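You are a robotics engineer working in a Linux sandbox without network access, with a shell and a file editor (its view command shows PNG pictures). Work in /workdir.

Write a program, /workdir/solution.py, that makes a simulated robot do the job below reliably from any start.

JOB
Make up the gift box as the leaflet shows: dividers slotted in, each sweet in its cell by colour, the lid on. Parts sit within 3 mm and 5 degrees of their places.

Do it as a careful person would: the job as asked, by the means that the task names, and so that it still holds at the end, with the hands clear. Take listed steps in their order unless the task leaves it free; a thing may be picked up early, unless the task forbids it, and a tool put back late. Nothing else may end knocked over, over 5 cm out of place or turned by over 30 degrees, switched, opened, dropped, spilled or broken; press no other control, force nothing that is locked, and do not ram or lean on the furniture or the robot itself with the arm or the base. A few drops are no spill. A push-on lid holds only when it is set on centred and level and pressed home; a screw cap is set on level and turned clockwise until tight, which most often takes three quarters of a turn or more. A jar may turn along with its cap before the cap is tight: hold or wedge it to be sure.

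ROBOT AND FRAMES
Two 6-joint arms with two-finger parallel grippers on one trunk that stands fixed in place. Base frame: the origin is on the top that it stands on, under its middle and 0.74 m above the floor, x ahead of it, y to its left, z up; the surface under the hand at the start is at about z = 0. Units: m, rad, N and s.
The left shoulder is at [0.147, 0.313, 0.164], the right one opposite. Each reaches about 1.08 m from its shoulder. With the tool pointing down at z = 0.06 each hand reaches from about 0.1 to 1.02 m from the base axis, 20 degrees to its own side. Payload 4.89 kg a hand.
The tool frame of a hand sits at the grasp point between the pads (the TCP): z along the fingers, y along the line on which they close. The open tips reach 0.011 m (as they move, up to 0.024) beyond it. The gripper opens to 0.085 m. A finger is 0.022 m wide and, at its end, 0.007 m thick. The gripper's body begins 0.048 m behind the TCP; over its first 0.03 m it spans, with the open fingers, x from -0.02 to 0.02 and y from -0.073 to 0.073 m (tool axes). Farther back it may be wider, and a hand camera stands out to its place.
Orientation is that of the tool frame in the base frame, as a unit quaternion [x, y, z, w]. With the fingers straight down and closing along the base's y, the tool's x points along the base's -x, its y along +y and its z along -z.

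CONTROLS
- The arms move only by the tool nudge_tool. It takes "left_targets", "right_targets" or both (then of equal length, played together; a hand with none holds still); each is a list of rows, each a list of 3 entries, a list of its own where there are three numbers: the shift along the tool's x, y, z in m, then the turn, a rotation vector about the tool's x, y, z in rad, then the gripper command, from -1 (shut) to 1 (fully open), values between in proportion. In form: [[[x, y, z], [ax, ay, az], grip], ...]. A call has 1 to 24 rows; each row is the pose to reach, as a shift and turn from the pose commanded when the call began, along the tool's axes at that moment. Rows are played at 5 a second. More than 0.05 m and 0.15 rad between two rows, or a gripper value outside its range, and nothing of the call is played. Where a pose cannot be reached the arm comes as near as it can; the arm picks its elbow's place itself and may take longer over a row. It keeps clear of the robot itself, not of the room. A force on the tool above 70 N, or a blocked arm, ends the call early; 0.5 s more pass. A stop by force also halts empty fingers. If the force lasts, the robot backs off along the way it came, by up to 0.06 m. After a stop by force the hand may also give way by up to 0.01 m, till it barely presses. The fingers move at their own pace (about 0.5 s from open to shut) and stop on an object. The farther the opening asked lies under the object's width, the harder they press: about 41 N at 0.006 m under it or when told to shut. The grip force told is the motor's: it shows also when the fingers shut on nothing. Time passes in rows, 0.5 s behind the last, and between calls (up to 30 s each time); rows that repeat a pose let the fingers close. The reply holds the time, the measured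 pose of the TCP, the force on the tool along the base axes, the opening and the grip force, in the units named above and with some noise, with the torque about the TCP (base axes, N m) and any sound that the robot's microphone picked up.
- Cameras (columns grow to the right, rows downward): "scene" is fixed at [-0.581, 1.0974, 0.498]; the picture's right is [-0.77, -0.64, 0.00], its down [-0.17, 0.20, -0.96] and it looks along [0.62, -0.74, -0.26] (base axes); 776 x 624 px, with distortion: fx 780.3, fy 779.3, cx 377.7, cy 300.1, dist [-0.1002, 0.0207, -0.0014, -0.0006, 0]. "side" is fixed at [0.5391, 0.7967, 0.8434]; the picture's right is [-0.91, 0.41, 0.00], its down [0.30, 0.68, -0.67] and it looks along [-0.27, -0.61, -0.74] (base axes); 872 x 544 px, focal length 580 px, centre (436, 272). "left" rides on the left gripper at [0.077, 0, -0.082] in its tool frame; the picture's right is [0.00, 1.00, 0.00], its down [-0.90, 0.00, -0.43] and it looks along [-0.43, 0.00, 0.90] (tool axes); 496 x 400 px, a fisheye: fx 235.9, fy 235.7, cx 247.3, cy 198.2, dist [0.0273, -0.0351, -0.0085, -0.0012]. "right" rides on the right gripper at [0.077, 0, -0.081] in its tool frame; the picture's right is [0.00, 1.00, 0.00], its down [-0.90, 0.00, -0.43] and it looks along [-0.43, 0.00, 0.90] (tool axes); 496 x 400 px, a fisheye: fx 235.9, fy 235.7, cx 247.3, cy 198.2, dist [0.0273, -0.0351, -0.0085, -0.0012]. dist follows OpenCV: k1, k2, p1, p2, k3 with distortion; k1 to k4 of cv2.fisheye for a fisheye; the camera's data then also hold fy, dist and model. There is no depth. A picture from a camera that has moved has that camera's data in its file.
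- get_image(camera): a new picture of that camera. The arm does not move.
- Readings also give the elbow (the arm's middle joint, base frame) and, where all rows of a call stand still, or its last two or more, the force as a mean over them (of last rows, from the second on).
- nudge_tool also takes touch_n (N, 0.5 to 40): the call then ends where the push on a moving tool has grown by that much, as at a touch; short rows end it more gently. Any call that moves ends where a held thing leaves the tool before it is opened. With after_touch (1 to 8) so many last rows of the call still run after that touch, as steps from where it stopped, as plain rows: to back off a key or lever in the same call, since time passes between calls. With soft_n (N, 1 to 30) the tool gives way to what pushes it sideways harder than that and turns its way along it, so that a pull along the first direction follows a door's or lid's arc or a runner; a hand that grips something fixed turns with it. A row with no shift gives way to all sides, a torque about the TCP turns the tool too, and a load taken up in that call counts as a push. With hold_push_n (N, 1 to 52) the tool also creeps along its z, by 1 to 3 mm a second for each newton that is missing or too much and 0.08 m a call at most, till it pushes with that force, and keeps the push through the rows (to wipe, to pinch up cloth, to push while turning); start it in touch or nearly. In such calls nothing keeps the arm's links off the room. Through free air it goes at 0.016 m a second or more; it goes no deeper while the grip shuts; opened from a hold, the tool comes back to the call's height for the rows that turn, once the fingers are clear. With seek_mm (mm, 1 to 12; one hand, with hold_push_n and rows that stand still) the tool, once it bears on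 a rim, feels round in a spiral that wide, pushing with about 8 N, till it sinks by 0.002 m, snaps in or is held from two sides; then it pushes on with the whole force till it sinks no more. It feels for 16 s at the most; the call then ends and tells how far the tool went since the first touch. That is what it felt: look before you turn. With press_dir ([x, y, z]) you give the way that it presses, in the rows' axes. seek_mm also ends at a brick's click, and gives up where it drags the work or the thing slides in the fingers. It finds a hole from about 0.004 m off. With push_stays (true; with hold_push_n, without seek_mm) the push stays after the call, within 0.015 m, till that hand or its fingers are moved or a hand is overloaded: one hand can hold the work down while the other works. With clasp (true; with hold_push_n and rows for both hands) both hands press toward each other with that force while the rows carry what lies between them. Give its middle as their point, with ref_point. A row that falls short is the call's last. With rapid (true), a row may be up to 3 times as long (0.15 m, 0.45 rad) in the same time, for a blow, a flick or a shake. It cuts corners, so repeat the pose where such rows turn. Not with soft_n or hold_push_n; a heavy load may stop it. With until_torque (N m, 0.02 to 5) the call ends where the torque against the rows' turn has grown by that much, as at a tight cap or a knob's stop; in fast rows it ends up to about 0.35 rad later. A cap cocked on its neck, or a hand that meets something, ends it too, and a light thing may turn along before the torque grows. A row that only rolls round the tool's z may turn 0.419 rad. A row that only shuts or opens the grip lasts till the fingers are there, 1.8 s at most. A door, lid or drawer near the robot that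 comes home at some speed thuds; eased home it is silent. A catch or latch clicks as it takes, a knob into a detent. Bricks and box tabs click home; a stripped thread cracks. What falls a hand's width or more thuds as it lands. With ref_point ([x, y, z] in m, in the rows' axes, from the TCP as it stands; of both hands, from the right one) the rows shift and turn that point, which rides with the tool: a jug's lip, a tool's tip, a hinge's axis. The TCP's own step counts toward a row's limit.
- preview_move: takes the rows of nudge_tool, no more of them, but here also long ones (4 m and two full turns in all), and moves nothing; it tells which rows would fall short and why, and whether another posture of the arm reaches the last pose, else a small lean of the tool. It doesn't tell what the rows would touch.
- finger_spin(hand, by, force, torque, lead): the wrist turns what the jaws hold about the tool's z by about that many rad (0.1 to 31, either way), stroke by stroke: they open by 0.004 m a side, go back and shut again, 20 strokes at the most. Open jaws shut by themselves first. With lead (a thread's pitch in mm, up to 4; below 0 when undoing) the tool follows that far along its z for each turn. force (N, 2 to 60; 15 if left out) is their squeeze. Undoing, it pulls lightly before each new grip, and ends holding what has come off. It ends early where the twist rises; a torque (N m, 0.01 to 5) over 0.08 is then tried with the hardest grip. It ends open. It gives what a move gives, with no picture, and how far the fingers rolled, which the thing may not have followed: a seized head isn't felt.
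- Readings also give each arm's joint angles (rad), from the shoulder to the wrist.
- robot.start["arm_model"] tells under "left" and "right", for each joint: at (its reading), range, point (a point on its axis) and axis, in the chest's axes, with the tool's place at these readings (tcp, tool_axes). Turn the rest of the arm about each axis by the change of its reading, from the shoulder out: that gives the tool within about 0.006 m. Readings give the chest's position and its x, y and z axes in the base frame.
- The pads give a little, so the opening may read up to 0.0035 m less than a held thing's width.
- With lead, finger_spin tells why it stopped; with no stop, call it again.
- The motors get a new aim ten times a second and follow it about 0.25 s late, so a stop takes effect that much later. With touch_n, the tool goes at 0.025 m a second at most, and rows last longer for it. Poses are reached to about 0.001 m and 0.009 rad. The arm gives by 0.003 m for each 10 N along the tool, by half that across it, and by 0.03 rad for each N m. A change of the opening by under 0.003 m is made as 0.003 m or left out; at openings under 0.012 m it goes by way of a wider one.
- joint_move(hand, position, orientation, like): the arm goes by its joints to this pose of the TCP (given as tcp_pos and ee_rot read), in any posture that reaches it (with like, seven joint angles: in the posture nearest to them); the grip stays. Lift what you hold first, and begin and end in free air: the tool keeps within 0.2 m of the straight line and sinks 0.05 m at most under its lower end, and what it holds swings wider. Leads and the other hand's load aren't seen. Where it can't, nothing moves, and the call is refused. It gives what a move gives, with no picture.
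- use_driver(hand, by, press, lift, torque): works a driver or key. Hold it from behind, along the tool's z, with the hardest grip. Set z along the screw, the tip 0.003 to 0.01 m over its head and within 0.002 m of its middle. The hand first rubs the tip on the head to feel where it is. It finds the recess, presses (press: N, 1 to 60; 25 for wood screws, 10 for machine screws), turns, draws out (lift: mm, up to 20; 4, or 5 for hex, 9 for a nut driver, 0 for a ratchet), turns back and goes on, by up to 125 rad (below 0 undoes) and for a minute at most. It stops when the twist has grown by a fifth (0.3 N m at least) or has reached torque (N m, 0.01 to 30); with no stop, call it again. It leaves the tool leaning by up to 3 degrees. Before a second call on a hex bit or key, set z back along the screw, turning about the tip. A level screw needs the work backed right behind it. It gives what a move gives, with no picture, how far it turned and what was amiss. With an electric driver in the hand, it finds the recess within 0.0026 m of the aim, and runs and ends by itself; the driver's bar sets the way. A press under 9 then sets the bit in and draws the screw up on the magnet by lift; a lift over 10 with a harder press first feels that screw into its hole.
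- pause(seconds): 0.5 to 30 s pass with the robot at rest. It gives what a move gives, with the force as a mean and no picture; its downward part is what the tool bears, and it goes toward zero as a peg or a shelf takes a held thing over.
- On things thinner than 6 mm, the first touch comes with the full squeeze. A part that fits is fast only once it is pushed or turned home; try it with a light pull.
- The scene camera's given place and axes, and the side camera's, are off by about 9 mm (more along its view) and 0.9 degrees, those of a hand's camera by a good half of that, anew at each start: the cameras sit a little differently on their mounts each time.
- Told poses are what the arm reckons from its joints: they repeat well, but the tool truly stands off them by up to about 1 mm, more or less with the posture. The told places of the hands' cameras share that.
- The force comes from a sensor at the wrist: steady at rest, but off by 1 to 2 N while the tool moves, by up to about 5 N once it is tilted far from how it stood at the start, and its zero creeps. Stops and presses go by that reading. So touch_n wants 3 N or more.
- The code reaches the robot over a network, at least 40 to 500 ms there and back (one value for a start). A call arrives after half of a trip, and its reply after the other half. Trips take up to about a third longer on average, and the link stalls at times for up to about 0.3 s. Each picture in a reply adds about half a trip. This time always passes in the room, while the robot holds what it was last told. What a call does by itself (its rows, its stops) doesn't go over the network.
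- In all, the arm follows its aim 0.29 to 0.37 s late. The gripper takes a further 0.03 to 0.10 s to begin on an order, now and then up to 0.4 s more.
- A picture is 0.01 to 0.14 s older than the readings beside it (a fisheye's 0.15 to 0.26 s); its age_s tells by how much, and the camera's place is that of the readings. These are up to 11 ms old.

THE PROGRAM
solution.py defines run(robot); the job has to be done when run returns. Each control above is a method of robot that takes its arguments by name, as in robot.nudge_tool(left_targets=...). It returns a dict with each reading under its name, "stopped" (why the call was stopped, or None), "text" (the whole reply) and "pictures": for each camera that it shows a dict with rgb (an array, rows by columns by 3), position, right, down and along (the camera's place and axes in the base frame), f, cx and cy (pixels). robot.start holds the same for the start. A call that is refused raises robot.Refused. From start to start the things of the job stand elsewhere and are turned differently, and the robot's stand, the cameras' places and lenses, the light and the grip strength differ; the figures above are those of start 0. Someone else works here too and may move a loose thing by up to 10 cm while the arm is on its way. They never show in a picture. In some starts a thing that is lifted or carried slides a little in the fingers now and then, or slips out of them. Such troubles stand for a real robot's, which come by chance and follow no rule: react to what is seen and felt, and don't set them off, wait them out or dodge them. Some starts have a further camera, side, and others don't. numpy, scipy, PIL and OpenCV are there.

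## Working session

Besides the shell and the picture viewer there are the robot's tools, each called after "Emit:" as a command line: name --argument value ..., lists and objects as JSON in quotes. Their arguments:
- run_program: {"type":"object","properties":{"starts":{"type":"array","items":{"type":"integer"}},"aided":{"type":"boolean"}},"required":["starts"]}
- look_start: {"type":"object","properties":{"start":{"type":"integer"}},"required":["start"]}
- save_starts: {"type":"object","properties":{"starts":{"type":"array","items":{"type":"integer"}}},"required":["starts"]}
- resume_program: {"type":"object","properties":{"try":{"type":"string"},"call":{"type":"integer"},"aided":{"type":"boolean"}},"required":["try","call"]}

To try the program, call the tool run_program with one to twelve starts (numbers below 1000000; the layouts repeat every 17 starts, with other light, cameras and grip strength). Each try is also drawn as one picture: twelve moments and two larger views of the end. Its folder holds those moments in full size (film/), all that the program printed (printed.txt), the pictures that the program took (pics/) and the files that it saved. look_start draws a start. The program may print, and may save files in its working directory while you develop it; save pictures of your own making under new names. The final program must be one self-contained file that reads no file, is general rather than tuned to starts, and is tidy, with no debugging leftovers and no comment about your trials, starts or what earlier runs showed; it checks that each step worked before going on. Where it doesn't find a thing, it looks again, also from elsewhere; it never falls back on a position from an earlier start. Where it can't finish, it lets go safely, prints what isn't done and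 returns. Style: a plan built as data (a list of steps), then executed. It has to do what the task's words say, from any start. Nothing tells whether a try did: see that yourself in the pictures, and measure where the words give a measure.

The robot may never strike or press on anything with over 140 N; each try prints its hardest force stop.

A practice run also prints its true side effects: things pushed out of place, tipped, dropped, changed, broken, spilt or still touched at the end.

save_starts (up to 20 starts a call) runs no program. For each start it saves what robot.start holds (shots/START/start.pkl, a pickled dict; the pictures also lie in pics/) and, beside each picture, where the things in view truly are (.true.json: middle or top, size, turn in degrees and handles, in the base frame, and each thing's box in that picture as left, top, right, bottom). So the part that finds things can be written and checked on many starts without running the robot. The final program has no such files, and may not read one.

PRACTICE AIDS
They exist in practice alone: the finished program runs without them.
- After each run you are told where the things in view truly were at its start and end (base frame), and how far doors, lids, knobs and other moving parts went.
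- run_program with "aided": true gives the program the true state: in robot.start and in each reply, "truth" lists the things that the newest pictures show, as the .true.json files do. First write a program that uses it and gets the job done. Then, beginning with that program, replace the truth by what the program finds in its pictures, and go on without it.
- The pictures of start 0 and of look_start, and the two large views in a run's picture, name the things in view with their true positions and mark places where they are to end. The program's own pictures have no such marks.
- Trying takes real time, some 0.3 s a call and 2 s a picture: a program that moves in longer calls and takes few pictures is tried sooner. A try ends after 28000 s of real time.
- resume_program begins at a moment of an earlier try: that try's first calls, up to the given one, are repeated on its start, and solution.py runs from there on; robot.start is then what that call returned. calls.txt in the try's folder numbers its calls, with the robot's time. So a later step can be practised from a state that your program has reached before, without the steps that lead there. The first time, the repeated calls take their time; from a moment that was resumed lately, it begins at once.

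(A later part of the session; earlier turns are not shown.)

```bash
cd /workdir && cat src/d_sweets.py src/e_tumbled.py src/m_hand.py
```

```text
# Each sweet has a dot on its top. Per colour, in log colour: the dot against the dough,
# and the dough's red and blue against its green. Brightness counts little, as shadows change it.
SWEET_LOOKS = {"pink": ((0.06, 0.34, -0.42), (0.44, 0.06)),
               "green": ((0.0, -0.43, 0.0), (-0.18, -0.74)),
               "purple": ((0.08, 0.36, -0.11), (0.33, 0.41)),
               "white": ((0.41, -0.46, -0.53), (0.03, -0.07)),
               "yellow": ((-0.32, -0.04, 0.14), (0.17, -1.08))}
SHADE_PROOF = np.float32(np.eye(3) - 0.25)
CHROMA = np.float32([[1, 0], [-1, -1], [0, 1]])


@dataclass(eq=False)
class Sweet:
    colour: str
    top: np.ndarray
    contrast: float


def off_tint(chroma, tint):
    """How far a colour is from the tint, which may be paler or deeper."""
    depth = np.clip(chroma @ tint / np.dot(tint, tint), 0.4, 1.35)
    return np.linalg.norm(chroma - depth[..., None] * tint, axis=-1)


def ring_of(image, radius):
    angles = np.arange(8) * np.pi / 4
    return np.array([np.roll(image, (round(radius * np.sin(a)), round(radius * np.cos(a))), (0, 1)) for a in angles])


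def dot_middle(view, rough, way):
    flat, _ = view.from_above(Frame.flat(*rough[:2], 0, rough[2]), 0.0065, 0.00025, view.log)
    ticks = (np.arange(len(flat)) - len(flat) // 2) * 0.00025
    x, y = np.meshgrid(ticks, ticks)
    level, reach = flat @ SHADE_PROOF @ way, np.hypot(x, y)
    low, high = np.median(level[reach > 0.006]), np.median(level[reach < 0.002])
    weight = np.clip(3 * (level - low) / max(high - low, 0.05) - 1, 0, 1) * (reach < 0.006) + 1e-6
    return rough + np.array([(weight * x).sum(), (weight * y).sum(), 0]) / weight.sum()


def find_sweets(view, centre, radius, z):
    """The upright sweets whose tops are at about height z, the clearest first."""
    plane = Frame.flat(*centre[:2], 0, z)
    flat, seen = view.from_above(plane, radius + 0.015, 0.001, view.log)
    flat = cv2.blur(flat, (3, 3)) @ SHADE_PROOF
    seen = cv2.erode(seen.astype(np.uint8), np.ones((11, 11))) > 0
    near = ring_of(flat, 7)
    dough = np.median(near, 0)
    chroma = dough @ CHROMA
    even = np.sort(np.linalg.norm(ring_of(flat, 12) @ CHROMA - chroma, axis=-1), 0)[4] < 0.25
    found = []
    for colour, (mark, tint) in SWEET_LOOKS.items():
        way = np.float32(mark / np.dot(mark, mark))
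        contrast = flat @ way - (near @ way).max(0)
        peaks = (contrast > 0.3) & (contrast == cv2.dilate(contrast, np.ones((11, 11))))
        tinted = off_tint(chroma, tint) < max(0.14, 0.18 * np.linalg.norm(tint))
        for row, col in np.argwhere(peaks & seen & even & tinted):
            change = flat[row, col] - dough[row, col]
            rough = plane.to_world([(col - len(flat) // 2) * 0.001, (row - len(flat) // 2) * 0.001, 0])
            if change @ way > 0.8 * np.linalg.norm(change) * np.linalg.norm(way) and apart(rough, centre) < radius:
                found.append(Sweet(colour, dot_middle(view, rough, way), contrast[row, col]))
    sweets = []
    for sweet in sorted(found, key=lambda sweet: -sweet.contrast):
        if all(apart(sweet.top, other.top) > 0.03 for other in sweets):
            sweets.append(sweet)
    return sweets


# ---------------------------------------------------------------- sweets that have fallen

def sweet_surface():
    """Points on a sweet about its middle, their normals, and whether they lie on its cup."""
    profile = np.array([(0, 0), (8, 0), (16, 0), (18, 6), (20, 12), (19.5, 18), (17, 23.5), (12, 28), (5, 30.5)]) / 1000
    samples = []
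    for low, high in zip(profile, profile[1:]):
        (radius, z), (dr, dz) = (low + high) / 2, (high - low) / np.linalg.norm(high - low)
        for angle in np.linspace(0, 2 * np.pi, round(radius / 0.001), endpoint=False):
            samples.append([*(radius * heading(angle) + (z - SWEET_HEIGHT / 2) * UP),
                            *(dz * heading(angle) - dr * UP), z < 0.012])
    samples = np.array(samples)
    return samples[:, :3], samples[:, 3:6], samples[:, 6] > 0


SWEET_POINTS, SWEET_NORMALS, ON_CUP = sweet_surface()


@dataclass
class Tumbled:
    middle: np.ndarray
    axis: np.ndarray
    score: float

    @property
    def tilt(self):
        return np.arccos(np.clip(self.axis[2], -1, 1))


def sweet_map(view, colour):
    """Per pixel: how much it looks like this dough, like a cup and like this dot, then its colour."""
    mark, tint = SWEET_LOOKS[colour]
    log = cv2.GaussianBlur(view.log, (0, 0), 0.7)
    chroma, light = log @ CHROMA, log[..., 1] - np.median(log[..., 1][view.clear])
    dough = np.exp(-(off_tint(chroma, tint) / 0.2) ** 2)
    if colour == "white":
        dough *= np.clip((light + 0.3) / 0.3, 0, 1)
    cup = np.exp(-(off_tint(chroma, (0.12, -0.12)) / 0.22) ** 2) * np.clip((-0.1 - light) / 0.3, 0, 1)
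    level = log @ SHADE_PROOF @ np.float32(mark / np.dot(mark, mark))
    dot = np.clip(cv2.morphologyEx(level, cv2.MORPH_TOPHAT, np.ones((13, 13))), 0, 1)
    return (np.dstack([dough, cup, dot, log]) * view.clear[..., None]).astype(np.float32)


def sweet_scores(views, maps, middles, axes):
    """How well sweets at these places, with these axes, would explain the pictures."""
    first = np.cross(axes, [0.6, 0.8, 0.01])
    first /= np.linalg.norm(first, axis=1, keepdims=True)
    turns = np.stack([first, np.cross(axes, first), axes], 1)
    points, normals = middles[:, None] + SWEET_POINTS @ turns, SWEET_NORMALS @ turns
    total = 0
    for view, image in zip(views, maps):
        def at(spots):
            pixels = view.project(spots).astype(np.float32)
            u, v = np.clip(np.rint(pixels).astype(int), 0, np.array(image.shape[1::-1]) - 1).transpose(2, 0, 1)
            return image[v, u]

        sight = view.eye.pos - middles
        sight /= np.linalg.norm(sight, axis=1, keepdims=True)
        facing = (normals * sight[:, None]).sum(2)
        inner, outer = at(points - 0.0015 * normals), at(points + 0.0025 * normals)
        match = np.where(ON_CUP, inner[..., 1], inner[..., 0])
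        contrast = match * np.tanh(np.linalg.norm(inner[..., 3:] - outer[..., 3:], axis=2) / 0.4)
        front, rim = np.maximum(facing, 0), np.maximum(0.35 - np.abs(facing), 0)
        dot = at((middles + SWEET_HEIGHT / 2 * axes)[:, None])[:, 0, 2]
        total = total + (0.5 * (front * match).sum(1) / front.sum(1) + 0.5 * (rim * contrast).sum(1) / rim.sum(1)
                         + 0.15 * (dot - 0.4) * np.clip(3 * (axes * sight).sum(1), 0, 1))
    return total / len(views)


def find_tumbled(views, colour, centre, radius):
    """The sweets of this colour, however they lie, from pictures taken from several sides."""
    random = np.random.default_rng(0)
    maps = [sweet_map(view, colour) for view in views]
    heights, blobs = np.arange(0.016, 0.06, 0.007), []
    for z in heights:
        flats = [view.from_above(Frame.flat(*centre[:2], 0, z), radius, CELL_SIZE, image[..., 0] + 0.7 * image[..., 1])[0]
                 for view, image in zip(views, maps)]
        blobs.append(np.mean([cv2.blur(flat, (15, 15)) - 0.7 * cv2.blur(flat, (35, 35)) for flat in flats], 0))
    blob, found = np.max(blobs, 0), []
    peaks = np.argwhere((blob > 0.15) & (blob == cv2.dilate(blob, np.ones((13, 13)))))
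    for row, col in sorted(peaks, key=lambda peak: -blob[tuple(peak)])[:10]:
        x, y = centre[:2] + (np.array([col, row]) - len(blob) // 2) * CELL_SIZE
        z = heights[np.argmax([layer[row, col] for layer in blobs])]
        guesses = np.c_[random.normal([x, y, z], [0.004, 0.004, 0.007], (800, 3)), random.normal(size=(800, 3))]
        for _ in range(9):
            guesses[:, 3:] /= np.linalg.norm(guesses[:, 3:], axis=1, keepdims=True)
            guesses[:, 2] = np.maximum(guesses[:, 2], SWEET_HEIGHT / 2)
            scores = sweet_scores(views, maps, guesses[:, :3], guesses[:, 3:])
            best = guesses[np.argsort(-scores)[:25]]
            guesses = random.multivariate_normal(best.mean(0), 1.5 * np.cov(best.T) + np.diag([1e-7] * 3 + [1e-3] * 3), 250)
        middle, axis = best.mean(0).reshape(2, 3)
        found.append(Tumbled(middle, axis / np.linalg.norm(axis), scores.max()))
    return sorted(found, key=lambda sweet: -sweet.score)


# ---------------------------------------------------------------- the hands

FULL_OPENING = 0.085
WRIST_LENGTH = 0.242
TRAVEL_HEIGHT = 0.11
REST_HEIGHT = 0.33
ELBOW_ROOM = 0.31


class Trouble(Exception):
    """A step did not go as it should."""


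@dataclass
class Load:
    """What a hand holds: the part's frame in the tool's, and the pose at which to put it back."""
    held: Frame
    origin: Pose


def hand_points(pose, opening):
    """Points on the outside of the fingers, the gripper's body and the camera."""
    tip, pad = tip_reach(opening), opening / 2
    rows = [(0.011, pad, tip), (0.011, pad + 0.007, tip), (0.011, pad + 0.007, tip - 0.025),
            (0.008, pad + 0.012, tip - 0.011), (0.008, pad + 0.012, tip - 0.03), (0.02, pad + 0.012, tip - 0.045),
            (0.014, pad + 0.032, tip - 0.047), (0.02, 0.01, -0.048), (0.04, 0.02, -0.078)]
    points = [(x, side * y, z) for half, y, z in rows for side in (1, -1) for x in np.linspace(-half, half, 7)]
    return pose.frame.to_world(points + [(x, y, -0.075) for x in (0.06, 0.08, 0.1) for y in (-0.02, 0, 0.02)])


def room(pose, opening, blocks):
    """How far the hand would be from the nearest of the blocks."""
    points = hand_points(pose, opening)
    return min(block.distance(points) for block in blocks)


def clear_of_back(pose):
    """Whether a leaning wrist stays in front of the leaflet and the wall behind the work."""
    x, _, z = pose.backed(WRIST_LENGTH).pos
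    return x < max(pose.pos[0] + 0.02, 0.44 + 0.25 * z)


class Hand:
    def __init__(self, robot, side):
        self.robot, self.side = robot, side
        self.sign = 1 if side == "left" else -1
        self.base = np.array(robot.start["arm_model"][side]["point"][0]) * [1, 1, 0]
        self.rest = spot(0.38, self.sign * 0.55, REST_HEIGHT)
        self.asked_opening = FULL_OPENING
        self.load = None
        self._read(robot.start)
        self.free_force = self.force
        self.camera = Camera(robot.start["pictures"][side], self.tool)

    # ------------------------------------------------------------ readings

    def _read(self, reply):
        def reading(name):
            return np.array(reply[f"{self.side}_{name}"], float)

        self.tool = Frame(reading("tcp_pos"), Rotation.from_quat(reading("ee_rot")).as_matrix())
        self.force = reading("mean force" if f"{self.side}_mean force" in reply else "wrist_force")[2]
        self.torque = reading("torque")
        self.opening, self.squeeze = float(reading("width")), float(reading("grip_force"))
        self.stopped = reply["stopped"]
        joints = reading("joint angles")
        self.pose = Pose.of(self.tool, self.sign * (joints[6] - joints[0]))

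    def wait(self):
        self._read(self.robot.pause(seconds=0.6))

    def tare(self):
        self.wait()
        self.free_force = self.force

    @property
    def push(self):
        """How hard the tool presses down."""
        return self.force - self.free_force

    @property
    def gripping(self):
        return self.squeeze > 0.5 and self.opening > 0.002

    def look(self):
        picture = self.robot.get_image(camera=self.side)["pictures"][self.side]
        return View(picture, self.camera, self.tool.pos, self.opening)

    def off(self, pose):
        """How far the tool, or a point beside it, is from where it would be at that pose."""
        return np.linalg.norm([*(pose.pos - self.pose.pos), *((pose.angles - self.pose.angles) * [0.1, 0.1, 0.03])])

    # ------------------------------------------------------------ planning

    def neutral_yaw(self, pos):
        """The yaw at which the last joint stands in the middle of its range."""
        x, y = (pos - self.base)[:2]
        return np.arctan2(y, x) + self.sign * np.arcsin(min(1.0, 0.134 / np.hypot(x, y)))

    def easy_yaw(self, pos, yaw, period=np.pi):
        neutral = self.neutral_yaw(pos)
        return neutral + wrap(yaw - neutral, period)

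    def pose_for(self, tool):
        pose = Pose.of(tool, 0)
        return replace(pose, yaw=self.easy_yaw(pose.pos, pose.yaw, 2 * np.pi))

    def twist(self, pose):
        return abs(pose.yaw - self.neutral_yaw(pose.pos))

    def outward(self, pos):
        return heading(np.arctan2(pos[1] - self.base[1], pos[0] - self.base[0]))

    def _wide(self, pose):
        return pose.shifted(max(ELBOW_ROOM - apart(pose.pos, self.base), 0) * self.outward(pose.pos))

    def routes(self, goal):
        """Ways to the goal, as lists of poses: over the things on the table and around the arm's own foot.
        An empty hand straightens up to turn, and one that carries something turns well in front of the leaflet."""
        start, end = (pose.at_height(max(pose.pos[2], 0 if self.load else TRAVEL_HEIGHT)) for pose in (self.pose, goal))
        turning = abs(start.yaw - end.yaw) > 0.5
        if apart(start.pos, end.pos) < 0.12 and not turning:
            return [[start, end, goal]]
        first, last = self._wide(start), self._wide(end)
        if self.load and turning:
            x, y, z = (first.pos + last.pos) / 2
            pivots = [(min(x, 0.32), y, z), (0.32, 0, z), (0.32, -0.12 * self.sign, z)]
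            middles = [[self._wide(replace(pose, pos=np.array(pivot))) for pose in (first, last)] for pivot in pivots]
        else:
            middles = [[replace(pose, lean=max(pose.lean, -0.3)) for pose in (first, last) if turning]]
        return [[start, first, *middle, last, end, goal] for middle in middles]

    def _path(self, poses, stride, swing):
        path, last = [], self.pose
        for pose in poses:
            steps = max(np.linalg.norm(pose.pos - last.pos) / stride, np.abs(pose.angles - last.angles).sum() / swing)
            for t in np.linspace(0, 1, int(np.ceil(steps)) + 1)[1:]:
                path.append(Pose(last.pos + t * (pose.pos - last.pos), *(last.angles + t * (pose.angles - last.angles))))
            last = pose
        return path or [last]

    def _row(self, frame, origin):
        grip = float(np.clip(2 * self.asked_opening / FULL_OPENING - 1, -1, 1))
        step = origin.inverse() @ frame
        return [step.pos.tolist(), turn_vector(step.rot).tolist(), grip]

    def _passable(self, poses):
        rows, last = [], np.zeros(3)
        for pose in self._path(poses, 0.4, 0.8):
            shift, turned, grip = self._row(pose.frame, self.tool)
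            last = continued(np.array(turned), last)
            rows.append([shift, last.tolist(), grip])
        try:
            return "fall short" not in self.robot.preview_move(**{self.side + "_targets": rows})["text"]
        except self.robot.Refused:
            return False

    def can_reach(self, goal, *further):
        """Whether the arm can travel to the goal and go on through the further poses."""
        return (all(clear_of_back(pose) for pose in (goal, *further))
                and any(self._passable([*route, *further]) for route in self.routes(goal)))

    def can_pick(self, pose, lift):
        """Whether the arm can come down onto the pose and rise again, with a little to spare."""
        spare = pose.shifted(-0.004 * self.outward(pose.pos))
        return self.twist(pose) < 3.3 and self.can_reach(pose.shifted(lift * UP), spare, spare.shifted(lift * UP))

    # ------------------------------------------------------------ moving

    def _send(self, rows, **options):
        try:
            self._read(self.robot.nudge_tool(**{self.side + "_targets": rows}, **options))
        except self.robot.Refused as refusal:
            raise Trouble(f"the {self.side} hand could not move: {refusal}") from refusal

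    def _play(self, rows, **options):
        self._send(rows, **options)
        if self.load and not self.gripping:
            raise Trouble(f"it has slipped out of the {self.side} hand")
        if self.stopped and "as much as was asked" not in self.stopped:
            raise Trouble(f"the {self.side} hand was stopped: {self.stopped}")

    def go(self, *poses, stride=0.03, **options):
        """Moves through the poses on straight lines. False if it ends early, at a touch that was asked for."""
        path, origin = self._path(poses, stride, 0.11), self.tool
        while path:
            part, path = path[:22], path[22:]
            rows = [self._row(pose.frame, origin) for pose in part]
            self._play(rows + rows[-1:] * (not path), **options)
            if self.stopped:
                return False
            origin = part[-1].frame
        if self.off(poses[-1]) > 0.008:
            raise Trouble(f"the {self.side} hand fell short of {poses[-1].pos.round(3)}")
        return True

    def travel(self, goal):
        *others, last = self.routes(goal)
        self.go(*next(filter(self._passable, others), last))

    def settle(self, pose, tolerance=0.0008):
        """Goes to a pose nearby, and corrects till it is there as exactly as the arm can."""
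        for attempt in range(5):
            if self.off(pose) < tolerance + 0.0001 * attempt:
                return
            self.go(pose, stride=0.01)

    def nudge(self, steps):
        """Plays steps (x, y, z, yaw), each along the base's axes and from where the tool stands now."""
        self._play([self._row(Frame(self.tool.pos + step[:3], turn(step[3] * UP) @ self.tool.rot), self.tool)
                    for step in np.asarray(steps, float)])

    def lower(self, depth):
        self.nudge([(0, 0, -depth, 0)] * 3)

    def rise(self, height):
        self.nudge([(0, 0, height * t * t, 0) for t in np.linspace(0.2, 1, 7)] + [(0, 0, height, 0)])

    def press_down(self, force, lowest, step):
        """Lowers the tool step by step till it presses with that force. False if it gets to `lowest` first."""
        while self.push < force:
            if self.pose.pos[2] < lowest:
                return False
            self.lower(step)
        return True

    def move_fingers(self, opening):
        """False if they were stopped on their way."""
        self.asked_opening = opening
        self._send([self._row(self.tool, self.tool)] * 3)
        return not self.stopped

    def set_opening(self, opening):
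        if not any(self.move_fingers(opening) for _ in range(3)):
            raise Trouble(f"the {self.side} fingers were stopped: {self.stopped}")

    def let_go(self, play):
        self.load = None
        self.set_opening(self.opening + play)
```

```bash
cd /workdir && sed -n 1,470p job.py
```

```text
# ---------------------------------------------------------------- the bench

CARRY_HEIGHT = BOX_RIM + 0.015
WALL = (BOX_HALF + BOX_INNER) / 2
SURVEY_RADIUS = 0.17
FLIPS = [Frame.flat(0, 0, 0), Frame.flat(0, 0, np.pi)]
BOX_AREA = np.array([0.33, -0.03, 0])
BOX_SPOTS = [spot(0.36, -0.03, 0.26, 0, -0.2), spot(0.35, 0.08, 0.24, -0.5, -0.3), spot(0.35, -0.14, 0.24, 0.5, -0.3)]


def line_in_box(kind, offsets, side, z=0.0):
    """A frame in the box that runs as a divider of this kind does, at one of the offsets from the middle."""
    if kind == "long":
        return Frame.flat(0, side * offsets[1], 0, z)
    return Frame.flat(side * offsets[0], 0, np.pi / 2, z)


def divider_block(kind, frame):
    return Block(frame @ DIVIDER_MIDDLE, (DIVIDER_HALF[kind], DIVIDER_THICK / 2, DIVIDER_HEIGHT / 2))


def sweet_block(top):
    return Block(Frame.flat(*top[:2], 0, top[2] - SWEET_WIDTH / 2), (0, 0, 0), SWEET_WIDTH / 2)


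def swing(way, size, turned=0.0):
    """Steps to and fro, ending where they began."""
    return [(*(t * size * way), t * turned) for t in (0.33, 0.67, 1, 0.5, 0, -0.33, -0.67, -1, -0.5, 0, 0, 0)]


def circle(size):
    return [(*(size * heading(a)), 0) for a in np.arange(13) * np.pi / 6] + [(0, 0, 0, 0)] * 3


class Bench:
    """The two hands, and what is known about the things in front of them."""

    def __init__(self, robot):
        self.left, self.right = Hand(robot, "left"), Hand(robot, "right")
        self.box = None
        self.racked = {}     # kind: frames of dividers in the holder
        self.slotted = []    # kind and frame in the box, of each divider that is in
        self.loose = []      # sweets outside the box
        self.vacated = []    # where the tops of the sweets were that have been taken
        self.filled = {}     # cell: whether its sweet was seen to stand right
        self.lost = None     # where a part left the hand that is not in its place

    def other(self, hand):
        return self.left if hand is self.right else self.right

    def use(self, hand):
        """Gives the hand, once the other one is out of its way."""
        other = self.other(hand)
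        if other.off(other.rest) > 0.01:
            other.travel(other.rest)
        return hand

    def looks(self, hand, spots):
        """Pictures from those of the spots that the hand can get to."""
        if not hand.load:
            hand.asked_opening = FULL_OPENING
        for pose in spots:
            if hand.can_reach(pose):
                hand.travel(pose)
                yield hand.look()

    def survey(self, hand, place):
        """Pictures of a place from three sides."""
        x, y = np.clip(place[0] + 0.08, 0.3, 0.44), place[1]
        spots = [spot(x, y + aside, 0.17, 0, -0.3 if place[0] > 0.16 else -0.5) for aside in (0.09, -0.09)]
        if place[0] < 0.24:
            spots.append(spot(0.39, y, 0.17, 0, -0.6))
        else:
            spots.append(spot(0.44 if x < 0.38 else x - 0.1, y, 0.17, 0, -0.3))
        views = list(self.looks(self.use(hand), spots))
        if len(views) < 2:
            raise Trouble(f"the {hand.side} hand can't get a look at {place[:2].round(2)}")
        if self.in_box(place, 0.05) and not self.track_box(views):
            self.locate_box(hand)
        return views

    def locate_box(self, hand):
        spots = [replace(hand.pose, pos=pose.pos) for pose in BOX_SPOTS] if hand.load else BOX_SPOTS
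        for view in self.looks(hand, spots):
            fit = find_box(view, BOX_AREA, 0.25)
            if fit:
                self.box = Frame.flat(*fit.frame.pos[:2], fit.frame.yaw).facing(self.box.yaw if self.box else 0)
                return
        raise Trouble("the box was not found")

    def track_box(self, views):
        """Measures the box anew. False if the pictures don't show it where it was."""
        fit = fit_outline(views, BOX_TOP, self.box)
        note('track', fit.support, fit.weakest, self.box.to_local(fit.frame.pos) * 1000, wrap(fit.frame.yaw - self.box.yaw))
        if fit.support > 0.55 and fit.weakest > 0.4:
            self.box = fit.frame
        return self.box is fit.frame

    def hover(self, hand, aim):
        """Goes to the pose that `aim` gives for the box where it now is, and gives a picture from there."""
        confirmed = False
        for _ in range(3):
            hand.travel(aim())
            view, before = hand.look(), self.box
            if self.track_box([view]) or confirmed:
                return view
            opening = hand.asked_opening
            self.locate_box(hand)
            hand.asked_opening, confirmed = opening, apart(before.pos, self.box.pos) < 0.004
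        raise Trouble("the box is not where it was seen")

    def in_box(self, point, margin=0.0):
        return bool(np.all(np.abs(self.box.to_local(point)[:2]) < BOX_HALF + margin))

    def cell_top(self, cell):
        """Where the top of the sweet in this cell belongs."""
        return self.box.to_world([*(CELL * cell), BOX_FLOOR + SWEET_HEIGHT])

    def blocks(self):
        """What the hands must not run into."""
        walls = [Block(self.box @ line_in_box(kind, WALL, side), (half, 0.004, BOX_RIM))
                 for kind, half in zip(("long", "short"), BOX_HALF) for side in (1, -1)]
        tops = [sweet.top for sweet in self.loose] + [self.cell_top(cell) for cell, done in self.filled.items() if done]
        return (walls + [divider_block(kind, self.box @ place) for kind, place in self.slotted]
                + [sweet_block(top) for top in tops])

    def over(self, hand, place, height):
        """The pose that holds the hand's load level over `place`, a frame in the box, with its foot at that height."""
        return hand.pose_for(self.box @ place.at_height(height) @ hand.load.held.inverse())

    def level(self, hand, place, height):
        """Comes from that height to press the load onto the box's rim. That sets it level in the
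        fingers, and tells how high it is in them."""
        self.hover(hand, lambda: self.over(hand, place, height))
        hand.tare()
        hand.go(self.over(hand, place, BOX_RIM + 0.005), stride=0.003, touch_n=9)
        hand.lower(0)
        if not hand.press_down(8, self.over(hand, place, BOX_RIM - 0.006).pos[2], 0.001):
            raise Trouble("it did not meet the box's rim")
        part = hand.tool @ hand.load.held
        note('level', (part.pos[2] - BOX_RIM) * 1000, part.rot[2, :2], hand.push)
        hand.load.held = hand.tool.inverse() @ Frame.flat(*part.pos[:2], part.yaw, BOX_RIM)
        hand.rise(0.009)

    def sink(self, hand, place, ledges, gentle, wiggles):
        """Lowers the load from just over the rim to `place`, slowly at the heights `ledges` where it may
        catch. Held up, it plays the wiggles in turn. Gives whether it is home, and the torque felt at the rim."""
        offset = self.over(hand, place, 0).pos[2]
        hand.tare()
        free, loaded, wiggles = [hand.torque], [], list(wiggles)
        while (foot := hand.pose.pos[2] - offset) > place.pos[2] - 0.005:
            above, entering = foot - place.pos[2], foot > BOX_RIM - 0.009
            note('sink', foot * 1000, hand.push, hand.torque)
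            if entering:
                (loaded if hand.push > 0.7 else free).append(hand.torque)
            if hand.push < (7 if above < 0.004 else gentle if entering else 3.5):
                near = entering or any(-0.003 < foot - z < 0.006 for z in (*ledges, place.pos[2])) or above < 0
                hand.lower(0.001 if near or hand.push > 1.5 else 0.0035)
            elif above < 0.002 or not wiggles:
                return above < 0.002, np.mean(loaded or free, 0) - np.mean(free, 0)
            else:
                note('wiggle', len(wiggles))
                hand.nudge(wiggles.pop(0))
        raise Trouble("it met nothing where it should sit")

    def recover(self):
        """After a step has failed: sets down what is held, raises the hands, and forgets what may have moved."""
        self.racked, self.loose = {}, []
        for hand in sorted((self.left, self.right), key=lambda hand: hand.load is not None):
            hand.wait()
            for action in (self._put_back, self._withdraw):
                try:
                    action(hand)
                except Trouble as trouble:
                    print(f"  while recovering: {trouble}")
                    if hand.load and not hand.gripping:
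                        self.lost, hand.load = hand.tool.pos, None

    def _put_back(self, hand):
        if hand.load and hand.gripping:
            hand.rise(0.04)
            above = hand.load.origin.at_height(hand.load.origin.pos[2] + CARRY_HEIGHT)
            if hand.can_reach(above):
                hand.travel(above)
            hand.tare()
            hand.press_down(2.5, 0.02, 0.002)
        if hand.load:
            self.lost, hand.load = hand.tool.pos, None

    @staticmethod
    def _withdraw(hand):
        if hand.pose.pos[2] < TRAVEL_HEIGHT + 0.02 and not hand.load:
            if hand.gripping:
                hand.let_go(0.005 if hand.opening > 0.03 else 0.012)
            hand.go(hand.pose.backed(0.04), stride=0.008)
            hand.go(hand.pose.at_height(max(hand.pose.pos[2], TRAVEL_HEIGHT + 0.03)))


def clear_hands(bench):
    for hand in (bench.right, bench.left):
        hand.go(hand.pose.at_height(REST_HEIGHT if hand.pose.pos[2] > 0.2 else 0.15))
        hand.travel(hand.rest)


def calibrate(bench, side):
    """Measures how the hand's camera sits, by looking at the empty box from several sides."""
    hand = bench.use(getattr(bench, side))
    hand.camera.mount = hand.camera.told
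    bench.locate_box(hand)
    yaw = hand.easy_yaw(bench.box.pos, bench.box.yaw, np.pi / 2)
    views = []
    for quarters, height, lean in ((0, 0.09, 0), (-1, 0.09, 0), (0, 0.2, -0.4), (1, 0.12, -0.3)):
        hand.go(Pose(bench.box.pos + height * UP, yaw + quarters * np.pi / 2, lean))
        views.append(hand.look())
    fit = fit_outline(views, EMPTY_BOX, bench.box, reaches=(12, 8, 4, 2.5, 2, 1.5), calibrate=True)
    note('calib', fit.support, hand.camera.mount.pos)
    if fit.support < 0.8:
        raise Trouble("the pictures of the box do not agree")
    hand.camera.calibrated, bench.box = True, fit.frame


def clamp(hand, part, width):
    """Shuts the fingers on a rigid part, which they turn square to them and pull to their middle."""
    hand.set_opening(0)
    note('clamp', hand.opening, hand.squeeze)
    if not hand.gripping or not width - 0.0035 < hand.opening < width + 0.002:
        raise Trouble("the fingers did not get hold of it")
    held = hand.tool.inverse() @ part
    across = held.rot[:, np.abs(held.rot[1]).argmax()]
    squaring = turn(np.cross(across * np.sign(across[1]), AXES[1]))
    held = Frame(np.zeros(3), squaring) @ held
    return replace(held, pos=held.pos - (held @ DIVIDER_MIDDLE).pos * AXES[1])


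def measure_load(hand, view, outline, freedom):
    fit = fit_outline([view], outline, view.tool @ hand.load.held, freedom, (4, 3, 2, 1.5))
    note('held', fit.support, (view.tool @ hand.load.held).to_local(fit.frame.pos) * 1000, wrap(fit.frame.yaw - (view.tool @ hand.load.held).yaw))
    if fit.support > 0.4:
        hand.load.held = view.tool.inverse() @ fit.frame


# ---------------------------------------------------------------- dividers

RACK_AREA = np.array([0.23, -0.28, 0])
RACK_SPOTS = [spot(0.29, -0.25, 0.26, 0, -0.3), spot(0.38, -0.33, 0.26, 0, -0.3), spot(0.3, -0.2, 0.18, -0.8, -0.1),
              spot(0.38, -0.42, 0.18, 0.3, -0.5)]
MEETING = np.array([0.33, 0.0, 0.1])

# Ways to take a divider, as the tool's lean and its distance from the middle. Leaning lets the arm reach close to
# its own foot. Seated fingers must miss the crossing dividers, and a flat divider's middle is left to the other hand.
CENTRED_GRIPS = [(0, 0), (-0.26, 0), (0.26, 0), (-0.26, 0.008), (-0.5, 0.004), (-0.65, 0)]
GRIPS = {"long": CENTRED_GRIPS + [(-0.26, 0.03), (-0.5, 0.03), (-0.65, 0.03), (-0.78, 0.035), (-0.65, 0.05),
                                  (-0.78, 0.05), (-0.65, 0.07), (-0.78, 0.07), (0, 0.06), (0, -0.06)],
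         "short": CENTRED_GRIPS + [(-0.65, 0.012), (-0.78, 0.012), (0, 0.055), (0, -0.055), (-0.4, 0.06)],
         "flat": [(0, along) for along in (0.055, -0.055, 0.07, -0.07, 0.043, -0.043, 0, 0.083, -0.083)]
         + [(lean, along) for lean in (-0.3, -0.55, -0.75) for along in (0.055, 0.07, 0.083, 0)]}


def lies_flat(divider):
    return abs(divider.rot[2, 1]) > abs(divider.rot[2, 2])


def in_holder(bench, divider):
    return divider.rot[2, 2] > 0.97 and abs(divider.pos[2] - RACK_FLOOR) < 0.004 and not bench.in_box(divider.pos)


def sideways(held, along=0.0):
    """The freedom of a divider between the fingers to shift and to swing toward one of them."""
    axis, freedom = np.abs(held.rot[1]).argmax(), np.zeros(6)
    freedom[[0, axis, 6 - axis]] = along, 0.005, 0.04
    return freedom


def racked_divider(bench, kind):
    views = []
    if not bench.racked.get(kind):
        for view in bench.looks(bench.use(bench.right), RACK_SPOTS):
            views.append(view)
            if len(views) > 1:
                bench.racked = {each: [frame for _, frame in find_racked(views[-2:], each, RACK_AREA, 0.25)
                                       if not bench.in_box(frame.pos, 0.01)] for each in DIVIDER}
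                if bench.racked[kind]:
                    break
    return (bench.racked[kind].pop(0), [], []) if bench.racked.get(kind) else None


def fallen_divider(bench, kind, places):
    """A divider that is neither in the holder nor in its grooves, the others around it, and pictures of it."""
    for place in places:
        views = bench.survey(bench.right, place)
        slotted = [(bench.box @ frame @ DIVIDER_MIDDLE).pos for _, frame in bench.slotted]
        strays = {each: [frame for frame in find_strays(views, each, place, SURVEY_RADIUS)
                         if all(np.linalg.norm((frame @ DIVIDER_MIDDLE).pos - middle) > 0.009 for middle in slotted)]
                  for each in DIVIDER}
        for divider in strays[kind]:
            if not in_holder(bench, divider):
                others = [divider_block(each, frame) for each in strays for frame in strays[each] if frame is not divider]
                return divider, others, views
    return None


def divider_poses(hand, kind, divider):
    """Poses at which the hand could take the divider from above, the best first."""
    sides = [divider @ DIVIDER_MIDDLE @ Frame(np.zeros(3), turn(k * np.pi / 2 * AXES[0])) for k in range(4)]
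    top = max(sides, key=lambda side: side.rot[2, 2])
    top = top @ Frame(np.zeros(3), turn(-np.clip(np.arctan2(*top.rot[2, 1:]), -0.15, 0.15) * AXES[0]))
    easy = hand.easy_yaw(top.pos, top.yaw)
    other = easy - np.pi * np.sign(easy - hand.neutral_yaw(top.pos))
    for lean, along in GRIPS["flat" if lies_flat(divider) else kind]:
        grip = spot(along, 0, 0.0245 * np.cos(lean) + 0.004 * abs(lean) - 0.0045, 0, lean)
        for yaw in (easy, other, 2 * easy - other):
            yield Pose.of(top.facing(yaw) @ grip.frame, yaw)


def close_in(hand, kind, divider, pose, back, along=0.0, surveyed=()):
    """Looks at the divider from afar and from the offset `back`, and gives it and the pose to grip it.
    With pictures from other sides, its height and its tilt are measured anew too."""
    grip, views = divider.inverse() @ pose.frame, []
    for last in (False, True):
        views.append(hand.look())
        if surveyed:
            divider = fit_outline([*surveyed, *views], DIVIDER[kind], divider, ANY_WAY, (5, 3, 2, 1.5)).frame
        fit = fit_outline(views, DIVIDER[kind], divider, sideways(grip.inverse(), along), (5, 3, 2, 1.5))
        note('divider', fit.support, divider.to_local(fit.frame.pos) * 1000, turn_vector(divider.rot.T @ fit.frame.rot))
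        if fit.support < 0.4:
            raise Trouble(f"the {kind} divider is not where it was seen")
        divider, pose = fit.frame, Pose.of(fit.frame @ grip, pose.yaw)
        hand.settle(pose.shifted(back), 0.0015 if last else 0.0008)
    return divider, pose


def take_divider(bench, kind):
    """Gives the hand that has taken a divider of this kind."""
    if bench.lost is None:
        found = racked_divider(bench, kind) or fallen_divider(bench, kind, [bench.box.pos, RACK_AREA])
    else:
        found = fallen_divider(bench, kind, [bench.lost, bench.box.pos]) or racked_divider(bench, kind)
    if not found:
        bench.lost = None
        raise Trouble(f"no {kind} divider was found")
    divider, neighbours, surveyed = found
    width = DIVIDER_HEIGHT if lies_flat(divider) else DIVIDER_THICK
    opening, lift = width + 0.018, max(CARRY_HEIGHT - divider.pos[2], 0.04)
    hand, blocks = bench.use(bench.right), bench.blocks() + neighbours
    poses = sorted(divider_poses(hand, kind, divider), key=lambda pose: -min(room(pose, opening, blocks) // 0.001, 3))
    pose = next((pose for pose in poses if hand.can_pick(pose, lift)), None)
    if not pose:
        raise Trouble(f"the {kind} divider is out of reach")
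    note('grip', lies_flat(divider), pose.angles, divider.to_local(pose.pos) * 1000, room(pose, opening, blocks))
    hand.asked_opening = opening
    hand.travel(pose.shifted(lift * UP))
    divider, pose = close_in(hand, kind, divider, pose, 0.03 * UP, 0.003, surveyed)
    hand.tare()
    if hand.go(pose.shifted(0.008 * UP), stride=0.004, touch_n=4):
        hand.lower(0)
        hand.press_down(2, pose.pos[2] + 0.0007, 0.0013)
    note('reached', (hand.pose.pos - pose.pos) * 1000, hand.push)
    if hand.pose.pos[2] > pose.pos[2] + 0.009:
        raise Trouble(f"something is in the way to the {kind} divider")
    if hand.push > 1.5:
        hand.lower(-0.0022)
    hand.load = Load(clamp(hand, divider, width), hand.pose)
    hand.go(hand.pose.shifted(lift * UP), stride=0.01)
    return hand


def hand_over(bench, giver, kind):
    """Passes the divider to the other hand, which grips it a quarter turn nearer to its top edge."""
    taker, held = bench.other(giver), giver.load.held
    facing = Pose(MEETING, 0, 0, -taker.sign * np.pi / 4)
    middles = [Frame(MEETING, turn(k * np.pi * UP) @ turn((2 * j + 1) * np.pi / 4 * AXES[0]))
               for k in (0, 1) for j in range(4)]
    for middle in sorted(middles, key=lambda middle: middle.rot[:, 2] @ facing.fingers):
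        shown = giver.pose_for(middle @ DIVIDER_MIDDLE.inverse() @ held.inverse())
        if shown.fingers[2] < 0 < shown.fingers[1] * taker.sign and giver.can_reach(shown):
            break
    else:
        raise Trouble("the hands can't meet")
    giver.travel(shown)
    divider = giver.tool @ held
    along = giver.pose.backed(0.02).pos[0] - MEETING[0]
    pose = facing.shifted((-1 if along > 0 else 1) * max(0.055 - abs(along), 0) * AXES[0]).backed(0.019)
    width = DIVIDER_THICK if abs(divider.rot[:, 2] @ pose.fingers) > 0.7 else DIVIDER_HEIGHT
    taker.asked_opening = width + 0.022
    taker.travel(pose.backed(0.08))
    divider, pose = close_in(taker, kind, divider, pose, -0.04 * pose.fingers)
    if not taker.go(pose, stride=0.005, touch_n=5):
        raise Trouble("the hands got in each other's way")
    taken = clamp(taker, divider, width)
    taker.load = Load(taken, Pose(bench.box.pos + 0.04 * UP, taker.easy_yaw(bench.box.pos, bench.box.yaw + 0.7)))
    giver.let_go(0.016)
    giver.go(giver.pose.backed(0.07), stride=0.012)
    return bench.use(taker)


def choose_places(bench, hand, kind, side):
    """The divider's place in its grooves, and a wall to level it on, turned so that the arm reaches both."""
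    groove = line_in_box(kind, GROOVE, side, BOX_FLOOR)
    walls = sorted((line_in_box(kind, WALL, each) for each in (side, -side)), key=lambda wall: (bench.box @ wall).pos[0])
    for flip in sorted(FLIPS, key=lambda flip: hand.twist(bench.over(hand, groove @ flip, 0))):
        for wall in walls:
            stops = [(wall, CARRY_HEIGHT), (wall, BOX_RIM), (groove, BOX_RIM), (groove, BOX_FLOOR)]
            if hand.can_reach(*(bench.over(hand, place @ flip, height) for place, height in stops)):
                return groove @ flip, wall @ flip
    raise Trouble("its grooves are out of reach")


def work_into_grooves(bench, hand, kind, place, wall):
    """If one end catches on the rim, the torque tells which, and the next try is farther toward the other end."""
    ledges = [BOX_FLOOR + DIVIDER_HEIGHT] if kind == "short" else []
    height = max(CARRY_HEIGHT, (hand.tool @ hand.load.held).pos[2])
    for correction in (0.0025, 0.002, 0.0015, 0.0015, 0):
        bench.level(hand, wall, height)
        view = bench.hover(hand, lambda: bench.over(hand, place, BOX_RIM + 0.006))
        measure_load(hand, view, DIVIDER[kind], sideways(hand.load.held))
        hand.settle(bench.over(hand, place, BOX_RIM + 0.003))
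        along, across = (bench.box @ place).rot.T[:2]
        wiggles = [swing(across, 0.0015), swing(along, 0.0018), circle(0.002), swing(along, 0.003), swing(across, 0, 0.02)]
        home, torque = bench.sink(hand, place, ledges, 1.6, wiggles)
        note('home', home, (hand.tool @ hand.load.held).pos[2] * 1000, torque @ across)
        if home:
            return
        if abs(torque @ across) > 0.06:
            hand.load.held = hand.load.held @ Frame.flat(-correction * np.sign(torque @ across), 0, 0)
        height = BOX_RIM + 0.032
        hand.go(hand.pose.at_height(bench.over(hand, place, height).pos[2]), stride=0.005)
    raise Trouble("it does not go into its grooves")


def slot_divider(bench, kind, side):
    hand, passes = take_divider(bench, kind), 0
    while hand.load.held.rot[2, 2] > -0.5:
        if (passes := passes + 1) > 3:
            raise Trouble("it could not be turned upright")
        hand = hand_over(bench, hand, kind)
    place, wall = choose_places(bench, hand, kind, side)
    work_into_grooves(bench, hand, kind, place, wall)
    hand.lower(-0.002)
    hand.let_go(0.012)
    bench.lost = hand.tool.pos
    hand.rise(0.07)
    view = hand.look()
    bench.track_box([view])
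    fit = fit_outline([view], DIVIDER[kind], bench.box @ place, (0, 0.002, 0, 0, 0, 0.01), (3, 2, 1.5))
    note('seated', fit.support, (bench.box @ place).to_local(fit.frame.pos) * 1000)
    if fit.support < 0.4 or apart(fit.frame.pos, (bench.box @ place).pos) > 0.003:
        raise Trouble("it does not show in its grooves")
    bench.slotted.append((kind, place))
    bench.lost = None


# ---------------------------------------------------------------- sweets

TRAY_AREA = np.array([0.33, 0.3, 0])
TRAY_SPOTS = [spot(0.36, 0.3, 0.22, 0, -0.3)] + [spot(x, y, 0.11, 0, -0.1) for x, y in (
    (0.33, 0.3), (0.33, 0.18), (0.41, 0.24), (0.41, 0.36), (0.34, 0.43), (0.42, 0.48), (0.25, 0.2))]
SWEET_OPEN = 0.053
SWEET_LIFT = CARRY_HEIGHT - TRAY_FLOOR
CELL_DIAGONAL = np.radians(38.7)
LEANS = (-0.85, 0.35)


def sweet_pose(top, yaw, lean=0.0):
    """The tool's pose with the pads on the widest part of an upright sweet."""
    return Pose(top - 0.0175 * UP, yaw, lean).backed(0.014 + 0.004 * abs(lean))


def spot_sweets(bench, view, centre=TRAY_AREA, radius=0.28):
```

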